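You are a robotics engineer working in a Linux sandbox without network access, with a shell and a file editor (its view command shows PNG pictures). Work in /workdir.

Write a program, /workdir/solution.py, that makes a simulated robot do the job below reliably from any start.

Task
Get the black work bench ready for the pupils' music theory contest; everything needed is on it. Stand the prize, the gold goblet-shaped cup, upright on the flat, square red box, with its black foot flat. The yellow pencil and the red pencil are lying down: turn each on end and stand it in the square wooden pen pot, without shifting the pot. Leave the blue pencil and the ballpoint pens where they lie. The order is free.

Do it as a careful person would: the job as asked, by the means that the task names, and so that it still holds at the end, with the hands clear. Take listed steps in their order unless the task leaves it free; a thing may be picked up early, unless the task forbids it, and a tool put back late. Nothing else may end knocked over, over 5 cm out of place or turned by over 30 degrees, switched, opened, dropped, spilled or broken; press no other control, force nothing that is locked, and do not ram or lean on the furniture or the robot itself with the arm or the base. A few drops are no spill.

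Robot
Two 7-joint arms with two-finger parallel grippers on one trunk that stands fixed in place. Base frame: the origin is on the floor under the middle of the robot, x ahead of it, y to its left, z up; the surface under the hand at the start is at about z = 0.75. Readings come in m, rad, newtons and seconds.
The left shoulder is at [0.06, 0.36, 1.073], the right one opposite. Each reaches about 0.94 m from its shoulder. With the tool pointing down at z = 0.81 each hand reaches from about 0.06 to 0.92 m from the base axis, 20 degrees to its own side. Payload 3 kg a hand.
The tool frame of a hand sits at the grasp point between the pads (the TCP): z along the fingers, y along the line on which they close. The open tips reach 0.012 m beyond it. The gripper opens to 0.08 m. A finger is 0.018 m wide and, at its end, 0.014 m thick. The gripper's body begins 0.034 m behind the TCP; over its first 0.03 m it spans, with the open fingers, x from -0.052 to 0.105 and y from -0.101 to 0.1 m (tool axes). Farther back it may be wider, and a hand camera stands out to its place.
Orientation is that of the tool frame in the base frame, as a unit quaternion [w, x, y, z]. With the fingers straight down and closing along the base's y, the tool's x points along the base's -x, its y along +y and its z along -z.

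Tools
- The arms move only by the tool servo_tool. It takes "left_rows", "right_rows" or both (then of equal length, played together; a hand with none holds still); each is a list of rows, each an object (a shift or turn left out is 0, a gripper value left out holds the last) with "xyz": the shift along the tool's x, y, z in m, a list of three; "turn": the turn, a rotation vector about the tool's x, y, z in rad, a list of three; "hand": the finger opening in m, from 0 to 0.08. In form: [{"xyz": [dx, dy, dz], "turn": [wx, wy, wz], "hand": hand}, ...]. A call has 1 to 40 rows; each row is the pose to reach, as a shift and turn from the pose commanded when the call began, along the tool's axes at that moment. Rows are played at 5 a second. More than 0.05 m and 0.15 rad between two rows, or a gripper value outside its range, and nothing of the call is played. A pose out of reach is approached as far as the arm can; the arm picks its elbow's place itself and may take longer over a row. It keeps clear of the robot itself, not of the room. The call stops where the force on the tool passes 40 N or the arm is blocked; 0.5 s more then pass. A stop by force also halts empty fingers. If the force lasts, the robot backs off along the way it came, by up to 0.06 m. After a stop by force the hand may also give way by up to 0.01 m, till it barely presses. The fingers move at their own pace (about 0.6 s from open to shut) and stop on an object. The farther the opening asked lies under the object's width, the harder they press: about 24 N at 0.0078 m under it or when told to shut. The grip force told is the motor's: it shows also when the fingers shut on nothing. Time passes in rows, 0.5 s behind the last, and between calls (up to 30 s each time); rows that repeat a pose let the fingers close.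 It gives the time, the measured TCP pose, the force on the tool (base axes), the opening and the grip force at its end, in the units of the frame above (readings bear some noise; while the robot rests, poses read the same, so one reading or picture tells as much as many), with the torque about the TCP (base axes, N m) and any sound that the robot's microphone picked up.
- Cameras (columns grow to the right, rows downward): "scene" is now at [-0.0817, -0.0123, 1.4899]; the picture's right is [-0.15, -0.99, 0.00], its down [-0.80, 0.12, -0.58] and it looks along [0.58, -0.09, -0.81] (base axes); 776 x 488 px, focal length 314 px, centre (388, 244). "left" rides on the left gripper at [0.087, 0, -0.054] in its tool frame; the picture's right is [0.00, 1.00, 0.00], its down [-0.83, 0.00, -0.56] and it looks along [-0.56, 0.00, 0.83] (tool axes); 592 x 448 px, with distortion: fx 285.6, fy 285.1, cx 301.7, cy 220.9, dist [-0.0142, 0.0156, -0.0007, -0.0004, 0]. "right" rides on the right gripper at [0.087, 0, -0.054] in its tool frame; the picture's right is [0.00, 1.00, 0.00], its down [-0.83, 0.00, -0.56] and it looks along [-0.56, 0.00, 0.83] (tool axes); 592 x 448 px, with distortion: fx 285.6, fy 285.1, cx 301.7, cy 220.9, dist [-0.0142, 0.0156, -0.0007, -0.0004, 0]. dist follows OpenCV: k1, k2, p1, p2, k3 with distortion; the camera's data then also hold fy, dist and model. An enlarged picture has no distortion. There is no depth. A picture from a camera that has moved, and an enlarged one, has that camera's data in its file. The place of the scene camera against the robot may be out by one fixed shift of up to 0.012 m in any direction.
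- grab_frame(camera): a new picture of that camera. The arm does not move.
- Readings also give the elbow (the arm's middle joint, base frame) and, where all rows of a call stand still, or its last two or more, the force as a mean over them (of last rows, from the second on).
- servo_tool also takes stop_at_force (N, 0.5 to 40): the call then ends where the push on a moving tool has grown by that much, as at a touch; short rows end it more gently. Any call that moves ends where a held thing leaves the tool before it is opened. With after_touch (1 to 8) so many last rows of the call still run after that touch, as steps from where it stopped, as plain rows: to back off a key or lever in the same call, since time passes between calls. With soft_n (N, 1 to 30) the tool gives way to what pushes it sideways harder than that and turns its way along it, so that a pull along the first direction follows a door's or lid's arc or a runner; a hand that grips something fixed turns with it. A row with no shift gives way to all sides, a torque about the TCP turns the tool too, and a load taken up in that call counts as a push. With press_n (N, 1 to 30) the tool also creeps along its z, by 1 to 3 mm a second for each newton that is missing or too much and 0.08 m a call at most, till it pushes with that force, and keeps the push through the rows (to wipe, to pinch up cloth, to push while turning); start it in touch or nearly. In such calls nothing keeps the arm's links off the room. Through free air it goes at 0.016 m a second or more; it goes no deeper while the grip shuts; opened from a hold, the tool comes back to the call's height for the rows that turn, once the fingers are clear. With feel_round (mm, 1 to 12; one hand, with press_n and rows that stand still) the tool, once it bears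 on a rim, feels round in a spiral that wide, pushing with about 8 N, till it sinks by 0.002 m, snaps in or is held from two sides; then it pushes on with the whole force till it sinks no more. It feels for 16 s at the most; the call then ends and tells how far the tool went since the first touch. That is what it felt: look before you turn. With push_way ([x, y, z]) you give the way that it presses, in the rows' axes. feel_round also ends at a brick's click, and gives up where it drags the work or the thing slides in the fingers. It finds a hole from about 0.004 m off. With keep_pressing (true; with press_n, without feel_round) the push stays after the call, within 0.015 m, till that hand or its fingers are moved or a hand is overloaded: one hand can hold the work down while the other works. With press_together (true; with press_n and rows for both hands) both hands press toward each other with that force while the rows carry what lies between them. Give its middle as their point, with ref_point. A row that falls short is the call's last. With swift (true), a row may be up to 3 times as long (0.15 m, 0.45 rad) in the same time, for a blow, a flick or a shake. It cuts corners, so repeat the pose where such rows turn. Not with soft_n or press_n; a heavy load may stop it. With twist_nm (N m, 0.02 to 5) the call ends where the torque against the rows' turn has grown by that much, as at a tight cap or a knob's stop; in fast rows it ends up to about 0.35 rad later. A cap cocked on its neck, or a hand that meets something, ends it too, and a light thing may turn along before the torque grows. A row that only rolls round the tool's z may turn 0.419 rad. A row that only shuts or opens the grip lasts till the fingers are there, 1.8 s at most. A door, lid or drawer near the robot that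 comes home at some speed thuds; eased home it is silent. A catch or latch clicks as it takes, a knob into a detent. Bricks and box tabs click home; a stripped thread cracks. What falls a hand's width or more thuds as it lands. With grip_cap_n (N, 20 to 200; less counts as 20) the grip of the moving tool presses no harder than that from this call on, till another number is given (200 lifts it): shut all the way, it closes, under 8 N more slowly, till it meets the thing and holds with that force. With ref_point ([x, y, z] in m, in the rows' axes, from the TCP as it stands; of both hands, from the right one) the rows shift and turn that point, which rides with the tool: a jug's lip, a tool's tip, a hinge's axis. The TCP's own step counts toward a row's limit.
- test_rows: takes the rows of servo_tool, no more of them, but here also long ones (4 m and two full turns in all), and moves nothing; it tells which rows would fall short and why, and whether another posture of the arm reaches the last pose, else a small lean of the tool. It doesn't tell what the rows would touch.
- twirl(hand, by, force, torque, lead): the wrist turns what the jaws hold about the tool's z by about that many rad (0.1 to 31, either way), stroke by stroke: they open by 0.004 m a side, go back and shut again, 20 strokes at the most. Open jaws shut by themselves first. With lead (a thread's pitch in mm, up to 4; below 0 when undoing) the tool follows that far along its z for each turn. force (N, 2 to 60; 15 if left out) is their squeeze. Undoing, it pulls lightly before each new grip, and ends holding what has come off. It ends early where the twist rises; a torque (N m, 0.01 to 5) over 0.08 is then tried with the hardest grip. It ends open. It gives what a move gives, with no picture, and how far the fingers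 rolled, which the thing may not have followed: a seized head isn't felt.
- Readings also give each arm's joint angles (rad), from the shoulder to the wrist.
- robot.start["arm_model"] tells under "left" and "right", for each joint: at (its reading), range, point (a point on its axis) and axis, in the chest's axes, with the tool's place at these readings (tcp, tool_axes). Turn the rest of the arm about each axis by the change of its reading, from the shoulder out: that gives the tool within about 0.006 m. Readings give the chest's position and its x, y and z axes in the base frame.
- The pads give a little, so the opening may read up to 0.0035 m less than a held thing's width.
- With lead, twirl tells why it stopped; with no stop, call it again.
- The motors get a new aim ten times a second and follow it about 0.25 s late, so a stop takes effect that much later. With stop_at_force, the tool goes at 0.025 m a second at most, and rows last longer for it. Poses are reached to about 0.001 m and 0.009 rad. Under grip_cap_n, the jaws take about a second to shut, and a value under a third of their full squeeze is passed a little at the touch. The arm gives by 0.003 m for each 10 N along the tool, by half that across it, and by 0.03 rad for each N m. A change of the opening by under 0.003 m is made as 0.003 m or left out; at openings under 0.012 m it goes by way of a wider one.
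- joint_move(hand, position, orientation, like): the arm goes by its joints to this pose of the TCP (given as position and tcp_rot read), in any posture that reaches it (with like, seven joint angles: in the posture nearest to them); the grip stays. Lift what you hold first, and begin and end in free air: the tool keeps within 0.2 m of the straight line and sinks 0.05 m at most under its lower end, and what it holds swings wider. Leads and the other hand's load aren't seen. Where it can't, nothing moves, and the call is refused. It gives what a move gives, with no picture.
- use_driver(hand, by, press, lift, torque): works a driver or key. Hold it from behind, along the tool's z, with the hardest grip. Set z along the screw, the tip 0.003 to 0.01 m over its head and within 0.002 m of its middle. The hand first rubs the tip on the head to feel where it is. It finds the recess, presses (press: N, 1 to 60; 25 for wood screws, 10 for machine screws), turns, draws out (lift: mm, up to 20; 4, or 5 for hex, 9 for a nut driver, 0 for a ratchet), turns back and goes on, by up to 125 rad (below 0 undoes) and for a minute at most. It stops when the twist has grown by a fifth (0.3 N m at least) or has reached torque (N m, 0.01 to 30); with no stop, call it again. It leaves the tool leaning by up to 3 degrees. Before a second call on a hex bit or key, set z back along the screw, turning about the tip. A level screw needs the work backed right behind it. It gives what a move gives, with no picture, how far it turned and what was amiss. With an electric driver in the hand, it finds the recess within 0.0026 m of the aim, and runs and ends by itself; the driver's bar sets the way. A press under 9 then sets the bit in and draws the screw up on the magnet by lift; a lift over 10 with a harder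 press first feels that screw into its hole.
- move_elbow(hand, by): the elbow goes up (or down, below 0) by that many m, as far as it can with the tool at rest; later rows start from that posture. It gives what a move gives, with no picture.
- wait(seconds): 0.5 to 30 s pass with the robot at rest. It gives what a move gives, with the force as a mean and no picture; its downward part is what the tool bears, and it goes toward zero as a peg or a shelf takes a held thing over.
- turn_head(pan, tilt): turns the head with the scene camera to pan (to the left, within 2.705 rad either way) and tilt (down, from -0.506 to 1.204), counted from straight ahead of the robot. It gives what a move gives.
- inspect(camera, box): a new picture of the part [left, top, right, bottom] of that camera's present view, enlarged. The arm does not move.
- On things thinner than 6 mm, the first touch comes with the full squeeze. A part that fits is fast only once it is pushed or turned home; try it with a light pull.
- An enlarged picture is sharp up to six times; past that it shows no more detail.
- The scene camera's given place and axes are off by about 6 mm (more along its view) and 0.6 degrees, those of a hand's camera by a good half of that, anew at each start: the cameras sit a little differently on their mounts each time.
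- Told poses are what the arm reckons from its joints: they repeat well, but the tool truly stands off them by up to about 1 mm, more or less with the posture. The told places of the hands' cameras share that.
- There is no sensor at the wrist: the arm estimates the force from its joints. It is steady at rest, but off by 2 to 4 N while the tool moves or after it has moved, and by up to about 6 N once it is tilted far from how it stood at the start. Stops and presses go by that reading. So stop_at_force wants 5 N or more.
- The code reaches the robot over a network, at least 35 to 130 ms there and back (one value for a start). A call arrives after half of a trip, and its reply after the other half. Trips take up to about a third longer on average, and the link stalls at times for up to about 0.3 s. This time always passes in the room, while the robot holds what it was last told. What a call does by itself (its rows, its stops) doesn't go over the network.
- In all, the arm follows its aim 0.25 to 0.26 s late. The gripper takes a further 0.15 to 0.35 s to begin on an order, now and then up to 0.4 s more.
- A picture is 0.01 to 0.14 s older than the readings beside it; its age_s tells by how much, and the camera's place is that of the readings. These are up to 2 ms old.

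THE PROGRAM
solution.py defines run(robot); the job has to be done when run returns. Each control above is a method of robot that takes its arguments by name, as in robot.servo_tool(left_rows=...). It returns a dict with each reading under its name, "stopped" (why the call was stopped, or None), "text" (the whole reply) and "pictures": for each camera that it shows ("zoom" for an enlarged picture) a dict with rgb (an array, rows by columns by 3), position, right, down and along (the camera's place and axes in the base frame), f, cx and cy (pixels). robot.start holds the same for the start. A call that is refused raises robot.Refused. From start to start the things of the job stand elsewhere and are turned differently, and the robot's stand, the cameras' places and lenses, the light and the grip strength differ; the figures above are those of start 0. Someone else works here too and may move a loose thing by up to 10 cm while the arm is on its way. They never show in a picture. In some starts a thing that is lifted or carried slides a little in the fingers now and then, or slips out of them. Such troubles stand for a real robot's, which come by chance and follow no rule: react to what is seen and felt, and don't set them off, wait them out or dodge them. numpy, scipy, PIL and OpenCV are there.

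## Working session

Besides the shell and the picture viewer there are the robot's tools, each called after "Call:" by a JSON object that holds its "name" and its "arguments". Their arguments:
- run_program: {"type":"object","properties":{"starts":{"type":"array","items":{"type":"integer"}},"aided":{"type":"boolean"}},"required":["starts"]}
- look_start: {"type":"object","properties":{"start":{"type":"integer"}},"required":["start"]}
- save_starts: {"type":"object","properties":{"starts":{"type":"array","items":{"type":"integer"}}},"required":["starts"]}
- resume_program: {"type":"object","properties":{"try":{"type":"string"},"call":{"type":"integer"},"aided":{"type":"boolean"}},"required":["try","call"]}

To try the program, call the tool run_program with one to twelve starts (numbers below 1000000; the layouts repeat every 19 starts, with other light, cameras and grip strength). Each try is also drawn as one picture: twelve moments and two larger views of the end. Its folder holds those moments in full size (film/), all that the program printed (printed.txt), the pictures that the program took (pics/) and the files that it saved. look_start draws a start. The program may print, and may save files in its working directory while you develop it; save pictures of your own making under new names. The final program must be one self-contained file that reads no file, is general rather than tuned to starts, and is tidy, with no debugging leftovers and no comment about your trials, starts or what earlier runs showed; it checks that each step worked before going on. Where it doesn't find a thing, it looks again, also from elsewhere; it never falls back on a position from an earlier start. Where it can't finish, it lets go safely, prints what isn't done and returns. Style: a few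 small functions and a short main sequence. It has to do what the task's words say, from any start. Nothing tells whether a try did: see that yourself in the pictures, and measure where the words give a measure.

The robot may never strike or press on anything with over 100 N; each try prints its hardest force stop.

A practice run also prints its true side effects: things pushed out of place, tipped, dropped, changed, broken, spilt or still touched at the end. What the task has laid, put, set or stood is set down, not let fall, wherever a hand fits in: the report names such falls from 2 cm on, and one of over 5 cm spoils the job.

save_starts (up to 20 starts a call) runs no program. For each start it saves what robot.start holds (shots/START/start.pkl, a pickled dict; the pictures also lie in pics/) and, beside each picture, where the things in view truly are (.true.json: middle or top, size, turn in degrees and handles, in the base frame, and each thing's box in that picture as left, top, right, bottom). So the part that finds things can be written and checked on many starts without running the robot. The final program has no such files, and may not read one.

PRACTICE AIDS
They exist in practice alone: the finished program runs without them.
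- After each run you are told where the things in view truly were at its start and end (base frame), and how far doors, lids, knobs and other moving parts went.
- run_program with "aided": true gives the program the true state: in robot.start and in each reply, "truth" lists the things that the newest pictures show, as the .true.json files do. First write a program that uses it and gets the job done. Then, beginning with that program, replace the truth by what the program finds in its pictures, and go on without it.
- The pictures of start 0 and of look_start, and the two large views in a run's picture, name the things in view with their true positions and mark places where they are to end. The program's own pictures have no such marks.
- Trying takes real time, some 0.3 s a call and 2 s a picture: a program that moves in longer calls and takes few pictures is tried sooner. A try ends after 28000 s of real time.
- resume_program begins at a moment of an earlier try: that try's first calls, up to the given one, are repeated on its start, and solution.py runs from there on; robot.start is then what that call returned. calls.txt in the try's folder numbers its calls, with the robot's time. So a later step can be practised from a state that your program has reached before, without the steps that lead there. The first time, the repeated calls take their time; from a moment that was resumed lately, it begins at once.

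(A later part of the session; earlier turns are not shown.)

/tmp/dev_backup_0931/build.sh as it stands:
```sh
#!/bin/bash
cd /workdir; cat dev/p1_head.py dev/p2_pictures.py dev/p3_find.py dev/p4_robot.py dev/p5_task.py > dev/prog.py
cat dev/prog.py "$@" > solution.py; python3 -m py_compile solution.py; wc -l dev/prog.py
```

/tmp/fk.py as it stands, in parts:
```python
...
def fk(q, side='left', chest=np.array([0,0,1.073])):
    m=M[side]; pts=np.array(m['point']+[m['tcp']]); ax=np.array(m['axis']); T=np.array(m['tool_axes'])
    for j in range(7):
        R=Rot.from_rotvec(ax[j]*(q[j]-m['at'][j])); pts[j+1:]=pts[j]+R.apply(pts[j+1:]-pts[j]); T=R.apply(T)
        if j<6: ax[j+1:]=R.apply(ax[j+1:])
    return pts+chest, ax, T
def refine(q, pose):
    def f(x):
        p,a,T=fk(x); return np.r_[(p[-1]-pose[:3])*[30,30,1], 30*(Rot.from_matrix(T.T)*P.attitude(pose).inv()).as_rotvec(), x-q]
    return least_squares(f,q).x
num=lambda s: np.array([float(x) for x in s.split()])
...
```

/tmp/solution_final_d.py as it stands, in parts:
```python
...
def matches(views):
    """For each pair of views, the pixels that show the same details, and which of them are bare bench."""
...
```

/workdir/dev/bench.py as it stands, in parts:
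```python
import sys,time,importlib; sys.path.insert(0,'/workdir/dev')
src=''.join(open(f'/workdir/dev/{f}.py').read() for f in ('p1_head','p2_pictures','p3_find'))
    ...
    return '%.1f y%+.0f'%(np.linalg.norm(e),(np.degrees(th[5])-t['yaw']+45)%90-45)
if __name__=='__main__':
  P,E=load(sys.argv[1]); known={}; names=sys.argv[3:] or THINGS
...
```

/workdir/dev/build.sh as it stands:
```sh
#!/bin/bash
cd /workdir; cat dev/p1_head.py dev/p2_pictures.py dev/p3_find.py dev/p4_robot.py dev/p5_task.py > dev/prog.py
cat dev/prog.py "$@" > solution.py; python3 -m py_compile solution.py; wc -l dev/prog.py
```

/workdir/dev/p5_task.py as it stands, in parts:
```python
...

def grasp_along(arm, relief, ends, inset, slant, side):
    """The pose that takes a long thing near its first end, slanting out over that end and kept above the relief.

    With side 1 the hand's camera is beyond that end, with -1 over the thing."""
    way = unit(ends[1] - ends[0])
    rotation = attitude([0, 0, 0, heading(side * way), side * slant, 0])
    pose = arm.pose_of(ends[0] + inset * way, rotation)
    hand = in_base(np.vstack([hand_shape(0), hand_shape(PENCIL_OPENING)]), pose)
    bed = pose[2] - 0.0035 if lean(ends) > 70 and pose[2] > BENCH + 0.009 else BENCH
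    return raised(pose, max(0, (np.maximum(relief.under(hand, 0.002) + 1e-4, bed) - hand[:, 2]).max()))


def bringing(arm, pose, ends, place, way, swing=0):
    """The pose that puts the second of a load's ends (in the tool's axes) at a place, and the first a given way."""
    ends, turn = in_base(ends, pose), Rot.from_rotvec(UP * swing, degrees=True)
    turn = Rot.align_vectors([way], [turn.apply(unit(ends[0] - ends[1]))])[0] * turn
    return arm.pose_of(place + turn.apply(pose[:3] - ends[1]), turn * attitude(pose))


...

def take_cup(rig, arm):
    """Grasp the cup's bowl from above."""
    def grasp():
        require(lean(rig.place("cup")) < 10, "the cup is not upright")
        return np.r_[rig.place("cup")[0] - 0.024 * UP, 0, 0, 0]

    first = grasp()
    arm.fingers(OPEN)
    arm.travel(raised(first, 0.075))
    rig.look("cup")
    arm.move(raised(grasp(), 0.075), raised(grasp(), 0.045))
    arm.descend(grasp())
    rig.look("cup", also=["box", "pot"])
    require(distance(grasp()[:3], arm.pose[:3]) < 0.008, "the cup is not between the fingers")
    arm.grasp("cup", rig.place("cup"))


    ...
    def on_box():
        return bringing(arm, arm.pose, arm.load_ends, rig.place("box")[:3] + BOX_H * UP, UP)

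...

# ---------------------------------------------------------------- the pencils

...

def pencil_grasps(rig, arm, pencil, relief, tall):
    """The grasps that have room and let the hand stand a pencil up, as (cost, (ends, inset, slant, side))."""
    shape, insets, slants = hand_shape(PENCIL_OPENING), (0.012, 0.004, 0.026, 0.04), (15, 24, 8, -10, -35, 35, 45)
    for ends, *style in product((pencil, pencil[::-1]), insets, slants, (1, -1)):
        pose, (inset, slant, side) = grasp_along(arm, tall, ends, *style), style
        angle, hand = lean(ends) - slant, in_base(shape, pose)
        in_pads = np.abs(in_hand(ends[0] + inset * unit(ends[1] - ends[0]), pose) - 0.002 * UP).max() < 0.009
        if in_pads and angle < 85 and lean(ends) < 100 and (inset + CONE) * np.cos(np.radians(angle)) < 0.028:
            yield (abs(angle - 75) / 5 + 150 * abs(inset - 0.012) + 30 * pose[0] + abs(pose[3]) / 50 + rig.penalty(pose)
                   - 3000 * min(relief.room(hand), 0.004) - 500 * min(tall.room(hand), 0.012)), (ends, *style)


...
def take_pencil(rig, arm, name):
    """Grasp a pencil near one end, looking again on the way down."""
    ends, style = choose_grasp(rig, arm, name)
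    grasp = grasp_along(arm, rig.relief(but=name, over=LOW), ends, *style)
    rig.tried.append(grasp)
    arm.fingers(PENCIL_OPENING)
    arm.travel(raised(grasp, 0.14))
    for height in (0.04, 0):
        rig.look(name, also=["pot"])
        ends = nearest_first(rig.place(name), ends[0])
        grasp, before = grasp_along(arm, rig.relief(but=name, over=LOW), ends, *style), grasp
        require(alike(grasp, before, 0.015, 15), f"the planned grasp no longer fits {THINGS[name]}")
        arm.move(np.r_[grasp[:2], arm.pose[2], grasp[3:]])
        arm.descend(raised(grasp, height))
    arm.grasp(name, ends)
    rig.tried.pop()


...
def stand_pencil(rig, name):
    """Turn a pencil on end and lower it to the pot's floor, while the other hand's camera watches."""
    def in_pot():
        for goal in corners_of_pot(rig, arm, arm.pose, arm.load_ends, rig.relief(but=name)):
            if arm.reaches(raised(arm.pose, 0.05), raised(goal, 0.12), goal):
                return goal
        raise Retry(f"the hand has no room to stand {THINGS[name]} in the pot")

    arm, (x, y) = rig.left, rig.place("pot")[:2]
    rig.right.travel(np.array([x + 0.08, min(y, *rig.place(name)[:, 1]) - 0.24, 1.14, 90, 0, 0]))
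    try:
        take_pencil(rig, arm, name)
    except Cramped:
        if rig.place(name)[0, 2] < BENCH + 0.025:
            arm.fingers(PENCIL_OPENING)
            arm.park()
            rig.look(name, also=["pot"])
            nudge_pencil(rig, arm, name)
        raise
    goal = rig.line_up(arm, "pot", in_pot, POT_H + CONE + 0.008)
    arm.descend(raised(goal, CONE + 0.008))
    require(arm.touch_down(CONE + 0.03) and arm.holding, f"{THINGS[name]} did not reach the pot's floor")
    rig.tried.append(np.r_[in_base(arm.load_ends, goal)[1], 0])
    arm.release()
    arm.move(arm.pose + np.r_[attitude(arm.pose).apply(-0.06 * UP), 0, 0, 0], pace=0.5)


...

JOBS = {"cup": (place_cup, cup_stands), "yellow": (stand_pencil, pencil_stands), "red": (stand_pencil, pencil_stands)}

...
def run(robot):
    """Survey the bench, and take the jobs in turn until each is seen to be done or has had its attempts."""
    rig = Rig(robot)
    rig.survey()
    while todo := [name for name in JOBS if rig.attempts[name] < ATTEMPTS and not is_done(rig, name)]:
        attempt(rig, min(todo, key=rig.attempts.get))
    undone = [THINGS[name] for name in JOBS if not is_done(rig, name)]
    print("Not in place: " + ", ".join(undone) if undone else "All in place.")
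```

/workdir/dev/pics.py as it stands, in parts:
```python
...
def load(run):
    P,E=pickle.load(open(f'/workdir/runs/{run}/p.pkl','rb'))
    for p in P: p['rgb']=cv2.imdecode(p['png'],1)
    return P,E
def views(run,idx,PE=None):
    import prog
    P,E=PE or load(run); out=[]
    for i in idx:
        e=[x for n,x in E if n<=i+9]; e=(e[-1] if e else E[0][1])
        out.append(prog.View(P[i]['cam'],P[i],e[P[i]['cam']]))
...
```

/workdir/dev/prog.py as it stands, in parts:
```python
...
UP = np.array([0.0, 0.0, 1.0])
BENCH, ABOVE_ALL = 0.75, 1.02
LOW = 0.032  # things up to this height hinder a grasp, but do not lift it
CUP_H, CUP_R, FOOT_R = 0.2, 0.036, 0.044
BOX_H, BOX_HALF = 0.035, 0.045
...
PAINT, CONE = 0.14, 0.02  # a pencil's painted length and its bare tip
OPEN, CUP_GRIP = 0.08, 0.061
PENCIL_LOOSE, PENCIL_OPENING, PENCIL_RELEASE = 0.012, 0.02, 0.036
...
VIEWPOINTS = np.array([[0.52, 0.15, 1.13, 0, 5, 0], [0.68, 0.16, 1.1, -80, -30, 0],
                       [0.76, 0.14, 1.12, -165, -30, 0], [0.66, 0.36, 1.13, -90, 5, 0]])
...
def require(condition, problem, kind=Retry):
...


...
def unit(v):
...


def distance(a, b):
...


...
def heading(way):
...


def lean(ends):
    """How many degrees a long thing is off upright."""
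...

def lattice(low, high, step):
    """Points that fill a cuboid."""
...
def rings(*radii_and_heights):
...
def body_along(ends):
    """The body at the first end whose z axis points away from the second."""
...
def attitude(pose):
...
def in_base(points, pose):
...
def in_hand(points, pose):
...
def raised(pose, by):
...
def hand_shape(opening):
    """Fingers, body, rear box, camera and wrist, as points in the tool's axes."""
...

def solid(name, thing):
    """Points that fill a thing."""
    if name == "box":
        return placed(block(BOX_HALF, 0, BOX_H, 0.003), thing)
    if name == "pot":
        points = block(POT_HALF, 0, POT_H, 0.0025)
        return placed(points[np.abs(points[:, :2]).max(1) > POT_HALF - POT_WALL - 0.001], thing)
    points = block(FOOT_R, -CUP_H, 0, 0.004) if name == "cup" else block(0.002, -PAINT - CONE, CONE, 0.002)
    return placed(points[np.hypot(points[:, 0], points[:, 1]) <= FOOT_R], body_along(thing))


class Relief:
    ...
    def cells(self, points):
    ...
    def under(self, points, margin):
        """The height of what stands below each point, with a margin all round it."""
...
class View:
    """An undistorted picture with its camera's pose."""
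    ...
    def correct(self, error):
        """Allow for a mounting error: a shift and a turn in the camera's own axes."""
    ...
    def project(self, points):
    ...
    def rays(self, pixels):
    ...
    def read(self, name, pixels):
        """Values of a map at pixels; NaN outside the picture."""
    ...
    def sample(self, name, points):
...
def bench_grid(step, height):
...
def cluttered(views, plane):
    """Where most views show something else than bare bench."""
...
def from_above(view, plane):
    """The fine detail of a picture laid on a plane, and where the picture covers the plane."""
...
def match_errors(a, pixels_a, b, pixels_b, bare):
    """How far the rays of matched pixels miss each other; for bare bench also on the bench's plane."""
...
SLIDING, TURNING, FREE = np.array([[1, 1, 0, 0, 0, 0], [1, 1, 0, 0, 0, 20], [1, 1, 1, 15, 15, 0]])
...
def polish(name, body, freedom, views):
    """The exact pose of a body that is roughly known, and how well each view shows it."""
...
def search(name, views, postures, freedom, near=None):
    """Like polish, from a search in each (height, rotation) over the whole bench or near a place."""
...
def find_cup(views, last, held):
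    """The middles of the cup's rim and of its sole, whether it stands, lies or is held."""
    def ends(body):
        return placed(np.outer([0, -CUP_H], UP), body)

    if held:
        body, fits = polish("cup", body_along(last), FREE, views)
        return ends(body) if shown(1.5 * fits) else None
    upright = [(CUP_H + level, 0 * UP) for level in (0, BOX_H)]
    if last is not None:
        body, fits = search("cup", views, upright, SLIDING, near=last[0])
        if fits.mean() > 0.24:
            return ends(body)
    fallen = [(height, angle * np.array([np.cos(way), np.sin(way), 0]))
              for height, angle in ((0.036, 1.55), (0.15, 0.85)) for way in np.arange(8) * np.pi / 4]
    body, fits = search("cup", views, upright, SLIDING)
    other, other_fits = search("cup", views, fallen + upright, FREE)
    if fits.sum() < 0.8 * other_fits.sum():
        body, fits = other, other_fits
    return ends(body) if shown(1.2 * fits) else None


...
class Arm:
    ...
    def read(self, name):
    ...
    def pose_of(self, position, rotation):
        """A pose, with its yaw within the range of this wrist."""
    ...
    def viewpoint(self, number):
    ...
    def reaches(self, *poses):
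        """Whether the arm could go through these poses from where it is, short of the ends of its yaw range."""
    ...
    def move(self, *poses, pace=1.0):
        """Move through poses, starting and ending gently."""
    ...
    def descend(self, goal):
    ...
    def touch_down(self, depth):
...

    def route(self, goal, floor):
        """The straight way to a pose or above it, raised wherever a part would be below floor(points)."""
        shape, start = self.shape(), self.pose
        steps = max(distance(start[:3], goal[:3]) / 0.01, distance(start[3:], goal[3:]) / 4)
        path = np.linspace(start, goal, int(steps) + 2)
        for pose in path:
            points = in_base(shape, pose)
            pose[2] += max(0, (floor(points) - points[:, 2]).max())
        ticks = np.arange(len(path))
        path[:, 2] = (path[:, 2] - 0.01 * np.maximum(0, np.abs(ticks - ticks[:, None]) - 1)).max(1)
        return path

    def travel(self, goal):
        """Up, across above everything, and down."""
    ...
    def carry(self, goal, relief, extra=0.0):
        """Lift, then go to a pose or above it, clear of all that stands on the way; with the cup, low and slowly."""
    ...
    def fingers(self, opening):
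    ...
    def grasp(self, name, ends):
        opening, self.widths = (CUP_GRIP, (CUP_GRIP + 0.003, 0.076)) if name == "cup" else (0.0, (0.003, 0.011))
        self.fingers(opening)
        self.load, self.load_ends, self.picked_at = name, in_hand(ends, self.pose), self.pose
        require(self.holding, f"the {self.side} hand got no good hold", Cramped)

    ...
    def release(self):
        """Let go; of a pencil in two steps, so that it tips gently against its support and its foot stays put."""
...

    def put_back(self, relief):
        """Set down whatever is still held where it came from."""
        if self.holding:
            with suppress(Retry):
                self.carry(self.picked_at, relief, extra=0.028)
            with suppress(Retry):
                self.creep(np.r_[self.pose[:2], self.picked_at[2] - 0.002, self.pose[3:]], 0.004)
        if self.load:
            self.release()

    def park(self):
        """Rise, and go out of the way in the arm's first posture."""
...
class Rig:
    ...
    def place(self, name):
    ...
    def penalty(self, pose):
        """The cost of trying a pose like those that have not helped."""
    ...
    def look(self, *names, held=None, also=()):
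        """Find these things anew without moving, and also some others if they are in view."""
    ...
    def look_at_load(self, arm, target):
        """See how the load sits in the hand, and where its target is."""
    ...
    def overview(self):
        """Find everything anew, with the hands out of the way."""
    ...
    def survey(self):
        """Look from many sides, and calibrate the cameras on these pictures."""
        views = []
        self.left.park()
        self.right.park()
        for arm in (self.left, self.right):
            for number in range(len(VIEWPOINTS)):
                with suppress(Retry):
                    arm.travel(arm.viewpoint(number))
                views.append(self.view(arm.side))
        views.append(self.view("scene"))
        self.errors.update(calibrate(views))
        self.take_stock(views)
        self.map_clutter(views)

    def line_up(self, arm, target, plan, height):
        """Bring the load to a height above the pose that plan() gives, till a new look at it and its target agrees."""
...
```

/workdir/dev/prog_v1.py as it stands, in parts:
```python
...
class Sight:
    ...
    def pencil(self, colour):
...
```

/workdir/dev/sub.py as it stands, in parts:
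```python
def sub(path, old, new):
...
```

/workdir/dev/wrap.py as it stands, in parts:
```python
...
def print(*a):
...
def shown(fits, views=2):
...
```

```bash
cd /workdir/dev && cat > /tmp/c2.py <<'E'
import sys,glob; sys.path.insert(0,'/workdir/dev')
import bench as B
from bench import *
cv2.setNumThreads(1)
def matches2(views, step, shift=False):
    plane = bench_grid(step, 0.008)
    bare = cv2.dilate(np.uint8(cluttered(views, plane)), np.ones((round(0.041/step),)*2)) == 0
    for (a, top_a, cover_a), (b, top_b, cover_b) in combinations([(v, *from_above(v, plane)) for v in views], 2):
        here = cv2.goodFeaturesToTrack(top_a, 300, 0.03, 8, mask=cover_a & cover_b, blockSize=7)
        if here is None:
            continue
        there, _, error = cv2.calcOpticalFlowPyrLK(top_a, top_b, here, None, winSize=(17, 17), maxLevel=2)
        back = cv2.calcOpticalFlowPyrLK(top_b, top_a, there, None, winSize=(17, 17), maxLevel=2)[0]
        good = (distance(back, here)[:, 0] < 0.3) & (error[:, 0] < 16)
        points = [plane[0, 0] + step * cells[good, 0] @ np.eye(2, 3) for cells in (here, there)]
        yield a, a.project(points[0]), b, b.project(points[1]), bare.T[tuple(here[good, 0].astype(int).T)]
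def cal2(views, passes):
    cameras = sorted({view.camera for view in views})
    usual = np.array([0.004, 0.004, 0.008, 0.008, 0.008, 0.008])
    def misfit(x, pairs, scale):
        for view in views:
            view.correct(x.reshape(-1, 6)[cameras.index(view.camera)] * usual)
        errors = np.concatenate([match_errors(*pair) for pair in pairs]) / scale
        return np.r_[np.sign(errors) * np.sqrt(np.log1p(errors ** 2)), x]
    x = np.zeros(6 * len(cameras)); n=[]
    for step, scale in passes:
        pairs=list(matches2(views, step)); n.append(sum(len(p[1]) for p in pairs if p[2].camera=='scene'))
        x = least_squares(misfit, x, args=[pairs, scale], ftol=1e-5).x
    return n
pts=lattice((0.5,-0.3,0.75),(0.8,0.2,0.9),0.15)
def dev(V,G):
    out=[]
    for k in (0,4,8):
        r=V[k].rays(G[k].project(pts)); ok=np.isfinite(G[k].sample('grey',pts)); out.append(np.linalg.norm(np.cross(r,pts-V[k].origin),axis=1)[ok].mean()*1000)
    return '%.1f/%.1f/%.1f'%tuple(out)
if __name__=='__main__':
  rng=np.random.default_rng(int(sys.argv[1]))
  for run in sys.argv[2:]:
    P,E=load(run); good=E[1][1] if '050' in run else E[0][1]
    G=[View(P[i]['cam'],P[i],good[P[i]['cam']]) for i in range(9)]
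    V=[View(P[i]['cam'],P[i],np.zeros(6)) for i in range(9)]
    for trial in range(2):
        if trial:
            extra={c:rng.normal(size=6)*np.array([0.006,0.006,0.009,0.01,0.01,0.01])*(1.8 if c=='scene' else 0.9) for c in good}
            for v,g in zip(V,G): v.told=(g.origin,g.axes); v.correct(extra[v.camera]); v.told=(v.origin,v.axes)
        for v in V: v.correct(np.zeros(6))
        line='%s %d raw %s'%(run[9:],trial,dev(V,G))
        for name,f in (('old',calibrate),('2p',lambda V:cal2(V,((0.003,0.003),(0.001,0.0006))))):
            for v in V: v.correct(np.zeros(6))
            t=time.process_time(); n=f(V); line+=' | %s %s %s %.0fs'%(name,dev(V,G),n if name!='old' else '',time.process_time()-t)
        print(line,flush=True)
E
export OMP_NUM_THREADS=1 OPENBLAS_NUM_THREADS=1; (python3 /tmp/c2.py 0 050_start90018 027_start114 027_start115 027_start116 027_start117 027_start118 027_start119 > /tmp/o1 &  python3 /tmp/c2.py 1 029_start5001 029_start5002 029_start5003 029_start5004 029_start5005 041_start80014 041_start80017 > /tmp/o2; wait); cat /tmp/o1 /tmp/o2
```

```text
90018 0 raw 2.9/3.5/24.8 | old 0.2/0.4/22.9  3s | 2p 0.3/0.4/0.5 [517, 634] 3s
90018 1 raw 4.6/10.1/21.6 | old 0.4/0.3/0.5  3s | 2p 0.4/0.4/0.4 [403, 629] 3s
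114 0 raw 2.2/4.8/11.4 | old 0.0/0.0/0.0  3s | 2p 0.1/0.2/0.2 [423, 536] 3s
114 1 raw 12.3/8.5/16.5 | old 0.6/1.3/0.8  3s | 2p 0.1/0.2/0.2 [375, 518] 3s
115 0 raw 8.9/3.3/9.6 | old 0.0/0.0/0.0  2s | 2p 0.1/0.2/0.1 [450, 587] 3s
115 1 raw 9.5/4.0/20.1 | old 0.1/0.3/0.4  2s | 2p 0.1/0.2/0.2 [439, 568] 3s
116 0 raw 3.3/3.9/4.6 | old 0.0/0.0/0.0  2s | 2p 0.1/0.1/0.1 [516, 632] 3s
116 1 raw 5.0/9.9/29.1 | old 0.4/0.1/0.3  3s | 2p 0.1/0.1/0.1 [259, 627] 3s
117 0 raw 4.4/7.2/19.3 | old 0.0/0.0/0.0  3s | 2p 0.2/0.0/0.9 [520, 595] 3s
117 1 raw 13.4/9.3/28.8 | old 0.2/0.1/2.1  4s | 2p 0.1/0.1/1.0 [161, 614] 3s
118 0 raw 5.6/2.2/9.6 | old 0.0/0.0/0.0  2s | 2p 0.1/0.1/0.1 [540, 590] 3s
118 1 raw 7.8/11.4/35.9 | old 0.1/0.2/30.4  3s | 2p 0.0/0.1/0.1 [163, 578] 3s
119 0 raw 2.1/2.8/16.3 | old 0.0/0.0/0.1  3s | 2p 0.2/0.2/0.3 [529, 598] 3s
119 1 raw 12.4/5.8/19.8 | old 0.3/0.3/0.9  3s | 2p 0.2/0.2/0.3 [304, 603] 3s
5001 0 raw 1.9/4.0/13.4 | old 0.0/0.0/0.0  2s | 2p 0.1/0.2/0.2 [372, 458] 3s
5001 1 raw 2.1/5.5/12.2 | old 0.3/0.3/0.3  2s | 2p 0.1/0.2/0.2 [368, 472] 3s
5002 0 raw 1.9/8.0/22.2 | old 0.0/0.0/0.0  3s | 2p 0.1/0.2/1.1 [477, 689] 3s
5002 1 raw 10.0/18.7/26.5 | old 0.4/0.6/14.1  3s | 2p 0.2/0.2/1.1 [293, 706] 3s
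5003 0 raw 2.2/3.1/5.1 | old 0.0/0.0/0.0  2s | 2p 0.1/0.1/0.1 [503, 565] 3s
5003 1 raw 9.7/4.3/8.4 | old 0.3/0.1/0.3  2s | 2p 0.1/0.1/0.2 [472, 558] 3s
5004 0 raw 4.6/4.2/16.3 | old 0.0/0.0/0.0  2s | 2p 0.1/0.2/0.3 [579, 579] 3s
5004 1 raw 13.1/4.9/22.7 | old 0.3/0.2/1.1  3s | 2p 0.1/0.2/0.3 [448, 567] 3s
5005 0 raw 6.2/5.9/5.0 | old 0.0/0.0/0.1  2s | 2p 0.2/0.1/0.1 [584, 615] 3s
5005 1 raw 6.1/6.0/7.1 | old 0.1/0.1/0.3  2s | 2p 0.2/0.1/0.1 [584, 617] 3s
80014 0 raw 4.4/3.3/1.7 | old 0.0/0.0/0.0  2s | 2p 0.2/0.2/0.1 [578, 659] 3s
80014 1 raw 5.0/6.1/22.6 | old 0.1/0.0/0.8  3s | 2p 0.2/0.2/0.1 [488, 657] 3s
80017 0 raw 4.8/4.2/19.2 | old 0.0/0.0/0.0  2s | 2p 0.1/0.1/0.2 [555, 627] 3s
80017 1 raw 8.1/5.5/29.6 | old 0.1/0.1/26.5  3s | 2p 0.1/0.1/0.2 [370, 652] 3s
```

```bash
cd /workdir/dev && cat sub.py && python3 - <<'E'
from sub import sub
sub('p2_pictures','''def matches(views):
    """For each pair of views, the pixels that show the same details, and which of them are bare bench."""
    plane = bench_grid(0.001, 0.008)
    bare = cv2.dilate(np.uint8(cluttered(views, plane)), np.ones((41, 41))) == 0''','''def matches(views, step):
    """For each pair of views, the pixels that show the same details, and which of them are bare bench."""
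    plane = bench_grid(step, 0.008)
    bare = cv2.dilate(np.uint8(cluttered(views, plane)), np.ones((round(0.041 / step),) * 2)) == 0''')
sub('p2_pictures','plane[0, 0] + 0.001 * cells','plane[0, 0] + step * cells')
sub('p2_pictures','''    """The mounting error of each camera: the one that makes the rays of matched details meet."""
    pairs, cameras = list(matches(views)), sorted({view.camera for view in views})
    usual = np.array([0.004, 0.004, 0.008, 0.008, 0.008, 0.008])

    def misfit(x, scale):''','''    """The mounting error of each camera: the one that makes the rays of coarse, then of fine details meet."""
    cameras, usual = sorted({view.camera for view in views}), np.array([0.004, 0.004, 0.008, 0.008, 0.008, 0.008])

    def misfit(x, pairs, scale):''')
sub('p2_pictures','''    for scale in (0.003, 0.0006):
        x = least_squares(misfit, x, args=[scale], ftol=1e-5).x''','''    for step, scale in ((0.003, 0.003), (0.001, 0.0006)):
        x = least_squares(misfit, x, args=[list(matches(views, step)), scale], ftol=1e-5).x''')
E
./build.sh; cp /tmp/solution_final_d.py ../solution.py
cat > /tmp/fk2.py <<'E'
from fk import *
rows=[]
for d in sorted(glob.glob('/workdir/runs/0[1-4]*/log.txt')):
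    for l in open(d):
        m=re.match(r'(\d+) [\d.]+ l 2 \[(.*?)\] \[(.*?)\] F .* w ([\d.]+) [\d.]+ q \[(.*?)\]',l)
        if m and float(m[4])<0.01:
            pose=np.r_[num(m[2]),num(m[3])]
            if len(pose)<6 or pose[2]>0.8: continue
            key=tuple(np.round(pose/[0.06,0.06,1,25,15,100]))
            if key in [r[0] for r in rows]: continue
            q=refine(num(m[5]),pose); p,a,T=fk(q)
            rows.append((key,pose,q,p[3],-a[5]))
for k,pose,q,e,b in sorted(rows,key=lambda r:r[1][3]):
    if abs(q[0])<1.8: print(pose[[0,1]].round(2),pose[3:5].round(),'q',q.round(1),'E',e.round(2),'b',b.round(1))
print(len(rows))
E
cd /tmp && python3 fk2.py | cut -c1-150
```

```text
def sub(path, old, new):
    path = '/workdir/dev/' + path + '.py'
    s = open(path).read(); assert s.count(old) == 1, (path, old, s.count(old)); open(path, 'w').write(s.replace(old, new))
936 dev/prog.py
[0.54 0.17] [-226.  -35.] q [-0.1  0.7  0.3  2.5 -0.5 -0.5 -3.4] E [0.32 0.37 1.27] b [-0.5 -0.8  0.1]
[0.65 0.07] [-206.   -0.] q [-0.4  1.2  1.1  1.7 -1.2  1.  -2.5] E [0.37 0.42 1.15] b [-0.9 -0.5 -0. ]
[0.76 0.26] [-185.  -15.] q [-0.6  1.2  0.9  1.6 -1.3  0.7 -2.4] E [0.35 0.48 1.15] b [-0.7 -0.7 -0.2]
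[0.48 0.02] [-179.  -45.] q [-1.8 -0.7  2.5  2.2 -2.   0.3 -0.2] E [0.16 0.12 1.27] b [-0.2  1.  -0.1]
[0.71 0.14] [-88.  22.] q [-0.5  1.2  0.9  1.6 -0.8  0.7 -1. ] E [0.37 0.46 1.14] b [-0.6 -0.8  0.3]
[0.82 0.19] [-88.  22.] q [-0.4  1.4  0.9  1.1 -0.6  0.9 -1.2] E [0.38 0.41 1.08] b [-0.3 -0.9  0.4]
[0.71 0.16] [-7. 15.] q [-0.2  0.9  0.5  1.7 -1.   0.5  0.8] E [0.36 0.38 1.21] b [-0.8 -0.6 -0.2]
[0.71 0.26] [-6. 15.] q [-0.3  0.8  0.4  1.9 -0.9  0.4  0.7] E [0.34 0.41 1.23] b [-0.7 -0.7 -0.2]
[0.84 0.26] [-6. 15.] q [-0.2  1.2  0.5  1.2 -0.7  0.6  0.4] E [0.38 0.39 1.12] b [-0.4 -0.9 -0.1]
[0.83 0.29] [-5. 15.] q [-0.3  1.1  0.5  1.3 -0.7  0.6  0.4] E [0.37 0.41 1.15] b [-0.4 -0.9 -0.1]
[0.69 0.26] [-5. 15.] q [-0.6  0.9  0.7  1.9 -1.3  0.5  0.9] E [0.33 0.47 1.22] b [-0.8 -0.5 -0.2]
[0.8  0.17] [-3. 14.] q [-0.3  1.2  0.7  1.4 -1.1  0.7  0.7] E [0.38 0.39 1.14] b [-0.7 -0.7 -0.2]
[0.71 0.12] [-3. 15.] q [-0.1  0.9  0.5  1.7 -1.   0.5  0.9] E [0.36 0.36 1.2 ] b [-0.8 -0.5 -0.2]
[0.76 0.12] [-3.  8.] q [-0.1  1.1  0.6  1.4 -0.8  0.8  0.7] E [0.38 0.34 1.16] b [-0.7 -0.7 -0.1]
[0.71 0.12] [-3.  8.] q [-0.2  1.   0.6  1.6 -0.8  0.7  0.8] E [0.36 0.36 1.2 ] b [-0.7 -0.7 -0.1]
[0.76 0.22] [-3.  8.] q [-0.3  1.   0.6  1.5 -0.8  0.7  0.6] E [0.36 0.41 1.18] b [-0.6 -0.8 -0.1]
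[0.67 0.12] [-3. 15.] q [-0.1  0.8  0.4  1.9 -1.   0.4  1.1] E [0.34 0.35 1.24] b [-0.9 -0.4 -0.2]
[0.66 0.17] [-3.  8.] q [-0.2  0.8  0.5  1.9 -0.8  0.5  0.8] E [0.34 0.38 1.23] b [-0.8 -0.6 -0.1]
[0.73 0.17] [ -2. -24.] q [ 0.   1.2  0.4  0.9 -0.3  1.5  0.3] E [0.38 0.31 1.11] b [-0.3 -0.9  0.1]
[0.75 0.25] [15. 22.] q [-0.   0.8  0.2  1.8 -0.9  0.3  1.2] E [0.35 0.36 1.23] b [-0.7 -0.6 -0.3]
[0.72 0.27] [29. 22.] q [-0.   0.8  0.2  1.8 -1.   0.4  1.5] E [0.34 0.36 1.24] b [-0.8 -0.5 -0.4]
53
```

```bash
cd /tmp && python3 - <<'E'
from fk import *
for pos,quat,q7,tip in (([0.7271, 0.1678, 0.767],[0.072, 0.027, 0.997, -0.006],-0.274,[0.628,0.122,0.914]),([0.7346, 0.2024, 0.7768],[0.139, 0.023, 0.99, -0.01],-0.422,[0.633,0.122,0.914])):
    R=Rot.from_quat(np.roll(quat,-1)); print(Rot.from_rotvec([0,0,-q7]).apply(R.inv().apply(np.array(tip)-pos))-[0.088,0,-0.207])
E
grep -h " r 2 \| r [0-9]* .*w 0.06" /workdir/runs/041_start80014/log.txt | head -8 | cut -c1-130
```

```text
[-0.002 -0.03   0.048]
[-0.001 -0.056  0.049]
24 52.3 r 2 [ 0.6599 -0.3598  1.1296] [90.1  5.1  0.1] F [0.5, -0.4, 0.5] w 0.0799 0.0 q [-2.3 -0.2  2.2  1.8  0.3  1.3 -1.7]   
34 63.4 r 2 [ 0.4453 -0.2219  0.9264] [0.1 0.  0. ] F [-0.6, 1.0, -0.5] w 0.0687 29.1 q [-2.   0.2  2.3  2.7 -0.3  0.6  0.5]   
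35 64.6 r 3 [ 0.4452 -0.2225  0.9377] [0.1 0.  0. ] F [0.0, 0.1, -5.1] w 0.0687 29.1 q [-2.   0.3  2.3  2.7 -0.3  0.7  0.6]   
36 66.5 r 7 [ 0.5052 -0.1764  0.9437] [0.1 0.  0. ] F [-1.2, -0.9, -3.2] w 0.0687 28.8 q [-1.9  0.   2.2  2.4 -0.   0.7  0.4]   
37 68.1 r 5 [ 0.505  -0.1776  0.9786] [0.2 0.  0. ] F [-0.5, -0.2, -3.4] w 0.0687 29.1 q [-1.9  0.1  2.2  2.4 -0.1  0.8  0.5]   
41 71.7 r 10 [ 0.6057 -0.1002  0.9763] [0.1 1.4 0.2] F [-1.1, -0.9, -3.7] w 0.0687 29.1 q [-2.  -0.4  2.4  2.   0.3  0.9  0.2]   
45 73.9 r 3 [ 0.604  -0.1041  0.9785] [0.  1.4 0.6] F [-1.0, -0.2, -3.6] w 0.0687 29.1 q [-2.  -0.3  2.4  2.   0.3  0.9  0.2]   
46 77.2 r 21 [ 0.6044 -0.1047  0.9615] [0.  1.3 0.5] F [0.0, 0.5, -2.5] w 0.0687 29.1 q [-2.  -0.4  2.4  2.   0.3  0.9  0.2] 7 sto
```

```bash
cd /workdir/dev && python3 - <<'E'
from sub import sub
# wrist model
sub('p1_head','''LOW = 0.032''','''FOREARM = np.array([0.4, 0.4, 1.25])  # about where the left one begins, with the hand down at the bench
LOW = 0.032''')
sub('p4_robot','''    def route(self, goal, floor):''','''    def bulk(self, pose, opening):
        """The empty hand at a pose, with the wrist, which stands out toward the forearm and bulges to its right."""
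        toward = heading(in_hand(FOREARM * [1, self.sign, 1], pose))
        wrist = Rot.from_rotvec(toward * UP, degrees=True).apply(wrist_shape())
        return in_base(np.vstack([hand_shape(opening), wrist]), pose)

    def route(self, goal, floor):''')
sub('p1_head','''def solid(name, thing):''','''@cache
def wrist_shape():
    """The drum of the last joint but one, with x toward the forearm."""
    return rings(*product([0.052], np.arange(-0.13, 0.06, 0.008)))[:, [0, 2, 1]] + [0.088, 0, -0.207]


def solid(name, thing):''')
sub('p4_robot','''            for number in range(len(VIEWPOINTS)):
                with suppress(Retry):
                    arm.travel(arm.viewpoint(number))
                views.append(self.view(arm.side))
''','''            for number in range(len(VIEWPOINTS) - 1):
                with suppress(Retry):
                    arm.travel(arm.viewpoint(number))
                views.append(self.view(arm.side))
            arm.park()
            views.append(self.view(arm.side))
''')
sub('p4_robot','''        opening, self.widths = (CUP_GRIP, (CUP_GRIP + 0.003, 0.076)) if name == "cup" else (0.0, (0.003, 0.011))
''','''        """Close the fingers: from wide open on the cup's bowl, or else on its stem or a pencil."""
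        wide = self.read("grip_width") > CUP_GRIP
        opening, self.widths = (CUP_GRIP, (CUP_GRIP + 0.003, 0.076)) if wide else (0.0, (0.003, 0.012))
''')
sub('p5_task','''def grasp_along(arm, relief, ends, inset, slant, side):
    """The pose that takes a long thing near its first end, slanting out over that end and kept above the relief.

    With side 1 the hand's camera is beyond that end, with -1 over the thing."""
    way = unit(ends[1] - ends[0])
    rotation = attitude([0, 0, 0, heading(side * way), side * slant, 0])
    pose = arm.pose_of(ends[0] + inset * way, rotation)
    hand = in_base(np.vstack([hand_shape(0), hand_shape(PENCIL_OPENING)]), pose)
    bed = pose[2] - 0.0035 if lean(ends) > 70 and pose[2] > BENCH + 0.009 else BENCH
    return raised(pose, max(0, (np.maximum(relief.under(hand, 0.002) + 1e-4, bed) - hand[:, 2]).max()))
''','''def grasp_along(arm, ends, inset, slant, side):
    """The pose that takes a long thing some way from its first end, slanting out over that end.

    With side 1 the hand's camera is toward that end, with -1 toward the other."""
    way = unit(ends[1] - ends[0])
    return arm.pose_of(ends[0] + inset * way, attitude([0, 0, 0, heading(side * way), side * slant, 0]))
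''')
s=open('p5_task.py').read()
a=s.index('def take_cup'); b=s.index('# ---------------------------------------------------------------- the pencils')
s=s[:a]+'''def take_cup(rig, arm, planned, opening):
    """Grasp the cup as planned, following it where new looks show it elsewhere."""
    def grasp():
        rim, sole = rig.place("cup")
        pose = bringing(arm, planned, ends, sole, rim - sole)
        require(distance(pose[3:], planned[3:]) < 10, "the planned grasp no longer fits the cup")
        return pose

    ends = in_hand(rig.place("cup"), planned)
    arm.fingers(opening)
    arm.travel(raised(planned, 0.075))
    rig.look("cup")
    arm.carry(raised(grasp(), 0.075), rig.relief(but="cup"))
    arm.descend(grasp())
    rig.look("cup", also=["box", "pot"])
    require(distance(grasp()[:3], arm.pose[:3]) < 0.008, "the cup is not between the fingers")
    arm.grasp("cup", rig.place("cup"))


def swing_up(arm, pose, cup):
    """The poses that turn a fallen cup upright about its sole."""
    ways = np.linspace(unit(cup[0] - cup[1]), UP, 7)
    return [bringing(arm, pose, in_hand(cup, pose), cup[1] + 0.006 * UP, way) for way in ways]


def grasp_on_fallen(rig, arm, cup, bowl):
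    """A grasp on a fallen cup's stem, or one on its bowl that can stand it on the box; None if there is none."""
    insets, angles, opening = ([0.012], (45, 60, 75), OPEN) if bowl else ((0.128, 0.142, 0.114), [90], STEM_OPENING)
    tall = rig.relief(but="cup", over=LOW)
    for inset, angle, side in product(insets, angles, (-1, 1)):
        pose = raised(grasp_along(arm, cup, inset, lean(cup) - angle, side), 0.006)
        then = [*swing_up(arm, pose, cup), on_box(rig, arm, pose, in_hand(cup, pose))] if bowl else []
        room = all(tall.room(arm.bulk(step, opening)) > 0.004 for step in (pose, *then))
        if room and arm.reaches(raised(pose, 0.25), pose, *then[::2], *then[-1:]):
            return pose
    return None


def free_cup(rig, arm):
    """Take a fallen cup by its stem, and lay it down nearby where its bowl can be grasped."""
    cup, relief = rig.place("cup"), rig.relief(but="cup")
    way, stem = unit((cup[0] - cup[1]) * [1, 1, 0]), grasp_on_fallen(rig, arm, cup, bowl=False)
    require(stem is not None, "no grasp on the fallen cup has room and is in reach")
    for shift in sorted(lattice((0, -0.15), (0.15, 0.15), 0.025), key=np.linalg.norm):
        laid = np.r_[cup[1, :2] + shift, BENCH + 0.03] + np.outer([CUP_H, 0], way)
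        if relief.room(solid("cup", laid)) >= 0.012 and grasp_on_fallen(rig, arm, laid, bowl=True) is not None:
            take_cup(rig, arm, stem, STEM_OPENING)
            arm.picked_at = bringing(arm, arm.pose, arm.load_ends, laid[1], way)
            arm.put_back(relief)
            rig.places["cup"] = laid
            return rig.overview()


def right_cup(rig, arm):
    """Take a fallen cup by its bowl, and turn it upright."""
    if grasp_on_fallen(rig, arm, rig.place("cup"), bowl=True) is None:
        free_cup(rig, arm)
    grasp = grasp_on_fallen(rig, arm, rig.place("cup"), bowl=True)
    require(grasp is not None, "no grasp on the fallen cup's bowl has room and is in reach")
    take_cup(rig, arm, grasp, OPEN)
    arm.move(*swing_up(arm, arm.pose, rig.place("cup")), pace=0.5)


def fetch_cup(rig, arm):
    """Take the standing cup's bowl from above, carry it low, and lift it beside the box."""
    take_cup(rig, arm, np.r_[rig.place("cup")[0] - 0.024 * UP, 0, 0, 0], OPEN)
    *way, rise = (on_box(rig, arm, arm.pose, arm.load_ends) - arm.pose)[:3]
    beside_box = arm.pose + np.r_[np.multiply(way, max(0, 1 - 0.125 / np.hypot(*way))), rise + 0.017, 0, 0, 0]
    arm.carry(raised(beside_box, -BOX_H), rig.relief(but="cup"))
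    arm.move(beside_box, pace=0.5)


def place_cup(rig, name):
    """Bring the cup over the box, line its foot up, and set it down by touch."""
    arm = rig.right
    (fetch_cup if lean(rig.place(name)) < 10 else right_cup)(rig, arm)
    rig.look_at_load(arm, "box")
    goal = rig.line_up(arm, "box", lambda: on_box(rig, arm, arm.pose, arm.load_ends), 0.017)
    require(arm.touch_down(0.027) and abs(arm.pose[2] - goal[2]) < 0.009, "the cup did not come down on the box")
    arm.release()
    arm.withdraw()


'''+s[b:]
s=s.replace('''def take_cup(''','''def on_box(rig, arm, pose, ends):
    return bringing(arm, pose, ends, rig.place("box")[:3] + BOX_H * UP, UP)


def take_cup(''')
s=s.replace('''def pencil_grasps(''','''def grasp_on_pencil(arm, relief, ends, *style):
    """A grasp along a pencil, kept above the relief and above what the pencil lies on."""
    pose = grasp_along(arm, ends, *style)
    hand = in_base(np.vstack([hand_shape(0), hand_shape(PENCIL_OPENING)]), pose)
    bed = pose[2] - 0.0035 if lean(ends) > 70 and pose[2] > BENCH + 0.009 else BENCH
    return raised(pose, max(0, (np.maximum(relief.under(hand, 0.002) + 1e-4, bed) - hand[:, 2]).max()))


def pencil_grasps(''')
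s=s.replace('grasp_along(arm, tall,','grasp_on_pencil(arm, tall,').replace('grasp_along(arm, rig.relief','grasp_on_pencil(arm, rig.relief')
open('p5_task.py','w').write(s)
sub('p5_task','''    shape, insets, slants = hand_shape(PENCIL_OPENING), (0.012, 0.004, 0.026, 0.04), (15,''','''    insets, slants = (0.012, 0.004, 0.026, 0.04), (15,''')
sub('p5_task','''lean(ends) - slant, in_base(shape, pose)''','''lean(ends) - slant, arm.bulk(pose, PENCIL_OPENING)''')
sub('p5_task','''        if in_pads and angle < 85 and lean(ends) < 100 and (inset + CONE) * np.cos(np.radians(angle)) < 0.028:
            yield (abs(angle - 75) / 5 + 150 * abs(inset - 0.012) + 30 * pose[0] + abs(pose[3]) / 50 + rig.penalty(pose)
                   - 3000 * min(relief.room(hand), 0.004) - 500 * min(tall.room(hand), 0.012)), (ends, *style)''','''        room = in_pads and tall.room(hand)
        if room and angle < 85 and lean(ends) < 100 and (inset + CONE) * np.cos(np.radians(angle)) < 0.028:
            yield (abs(angle - 75) / 5 + 150 * abs(inset - 0.012) + 30 * pose[0] + abs(pose[3]) / 50 + rig.penalty(pose)
                   - 3000 * min(relief.room(hand), 0.004) - 500 * min(room, 0.012)), (ends, *style)''')
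sub('p5_task','''    arm.move(arm.pose + np.r_[attitude(arm.pose).apply(-0.06 * UP), 0, 0, 0], pace=0.5)''','''    arm.withdraw()''')
sub('p4_robot','''    def put_back(self''','''    def withdraw(self):
        self.move(np.r_[in_base(-0.06 * UP, self.pose), self.pose[3:]], pace=0.45)

    def put_back(self''')
sub('p1_head','OPEN, CUP_GRIP = 0.08, 0.061','OPEN, CUP_GRIP, STEM_OPENING = 0.08, 0.061, 0.04')
sub('p5_task','''"yellow": (stand_pencil, pencil_stands), "red": (stand_pencil, pencil_stands)}''','''"red": (stand_pencil, pencil_stands), "yellow": (stand_pencil, pencil_stands)}''')
sub('p5_task','min(todo, key=rig.attempts.get)','min(todo, key=lambda name: rig.attempts[name] // 2)')
sub('p3_find','''    if held:
        body, fits = polish("cup", body_along(last), FREE, views)
        return ends(body) if shown(1.5 * fits) else None
    upright = [(CUP_H + level, 0 * UP) for level in (0, BOX_H)]
    if last is not None:
        body, fits = search("cup", views, upright, SLIDING, near=last[0])
        if fits.mean() > 0.24:
''','''    if held:
        body, fits = polish("cup", body_along(last), FREE, views)
        return ends(body) if shown(1.5 * fits) else None
    upright = [(CUP_H + level, 0 * UP) for level in (0, BOX_H)]
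    if last is not None:
        body, fits = (search("cup", views, upright, SLIDING, near=last[0]) if lean(last) < 10
                      else polish("cup", body_along(last), FREE, views))
        if fits.mean() > 0.24:
''')
E
cat > only_cup.py <<'E'

del JOBS['red'], JOBS['yellow']
ATTEMPTS = 2
E
./build.sh dev/wrap.py dev/only_cup.py
```

```text
1014 dev/prog.py
```

Call:
{"name": "resume_program", "arguments": {"try": "045_start90011", "call": 38, "aided": true}}

```text
start 90011: the program ran to its end; ended at 197 s after 70 calls; force stops 0; side effects: trophy is still touched; picture: runs/051_start90011/film.png
truly, at the start (base frame, m): cup trophy middle [0.487, -0.071, 0.85], turned -84.0 degrees; medal box middle [0.483, -0.27, 0.767], turned 0.0 degrees; pencil middle [0.71, 0.152, 0.754], turned -6.0 degrees; pencil middle [0.71, 0.117, 0.754], turned -2.0 degrees; battery tester test key middle [0.663, -0.22, 0.774], slid to -0.0 (shut 0.0, open 0.003); pen pot middle [0.54, 0.03, 0.795], turned 0.0 degrees; air conditioner remote battery cover middle [0.654, -0.06, 0.78], turned to 0.0 degrees (shut 0.0, open 115.0); battery tester middle [0.698, -0.22, 0.761], turned -90.0 degrees; mobile phone home key middle [0.666, -0.357, 0.759], slid to -0.0 (shut 0.0, open 0.001); air conditioner remote timer key middle [0.702, -0.076, 0.774], slid to -0.0 (shut 0.0, open 0.003); air conditioner remote cooler key middle [0.702, -0.044, 0.774], slid to -0.0 (shut 0.0, open 0.003); air conditioner remote swing key middle [0.726, -0.076, 0.774], slid to -0.0 (shut 0.0, open 0.003); air conditioner remote warmer key middle [0.726, -0.044, 0.774], slid to -0.0 (shut 0.0, open 0.003); air conditioner remote middle [0.72, -0.06, 0.761], turned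 -90.0 degrees; air conditioner remote mode key middle [0.75, -0.076, 0.774], slid to -0.0 (shut 0.0, open 0.003); mobile phone middle [0.73, -0.35, 0.754], turned -84.0 degrees
truly, at the end (base frame, m): cup trophy middle [0.661, -0.353, 1.054], turned 6.0 degrees; medal box middle [0.483, -0.27, 0.767], turned 0.0 degrees; pencil middle [0.71, 0.152, 0.754], turned -6.0 degrees; pencil middle [0.71, 0.117, 0.754], turned -2.0 degrees; mobile phone home key middle [0.666, -0.357, 0.759], slid to -0.0 (shut 0.0, open 0.001); label printer power key middle [0.674, -0.494, 0.776], slid to -0.0 (shut 0.0, open 0.003); label printer letter z key middle [0.699, -0.492, 0.776], slid to -0.0 (shut 0.0, open 0.003); label printer letter a key middle [0.717, -0.487, 0.776], slid to -0.0 (shut 0.0, open 0.003); label printer letter q key middle [0.735, -0.482, 0.776], slid to -0.0 (shut 0.0, open 0.003); mobile phone middle [0.73, -0.35, 0.754], turned -84.0 degrees; battery tester test key middle [0.663, -0.22, 0.774], slid to -0.0 (shut 0.0, open 0.003); label printer letter x key middle [0.699, -0.509, 0.776], slid to -0.0 (shut 0.0, open 0.003); label printer letter s key middle [0.717, -0.504, 0.776], slid to -0.0 (shut 0.0, open 0.003); label printer letter w key middle [0.735, -0.499, 0.776], slid to -0.0 (shut 0.0, open 0.003); label printer letter c key middle [0.699, -0.526, 0.776], slid to -0.0 (shut 0.0, open 0.003); label printer letter d key middle [0.717, -0.521, 0.776], slid to -0.0 (shut 0.0, open 0.003)
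truly, parts that move: battery tester test key slides from 0 (shut) to 3 (open) mm: -0 at the start, -0 to -0 on the way, -0 at the end; air conditioner remote battery cover turns from 0 (shut) to 115 (open) degrees: 0 at the start, 0 to 0 on the way, 0 at the end; mobile phone home key slides from 0 (shut) to 1 (open) mm: -0 at the start, -0 to -0 on the way, -0 at the end; air conditioner remote timer key slides from 0 (shut) to 3 (open) mm: -0 at the start, -0 to -0 on the way, -0 at the end; air conditioner remote cooler key slides from 0 (shut) to 3 (open) mm: -0 at the start, -0 to -0 on the way, -0 at the end; air conditioner remote swing key slides from 0 (shut) to 3 (open) mm: -0 at the start, -0 to -0 on the way, -0 at the end; air conditioner remote warmer key slides from 0 (shut) to 3 (open) mm: -0 at the start, -0 to -0 on the way, -0 at the end; air conditioner remote mode key slides from 0 (shut) to 3 (open) mm: -0 at the start, -0 to -0 on the way, -0 at the end
113s While placing the cup: the cup is not in view
155s While placing the cup: the cup is not in view
197s Not in place: the cup
```

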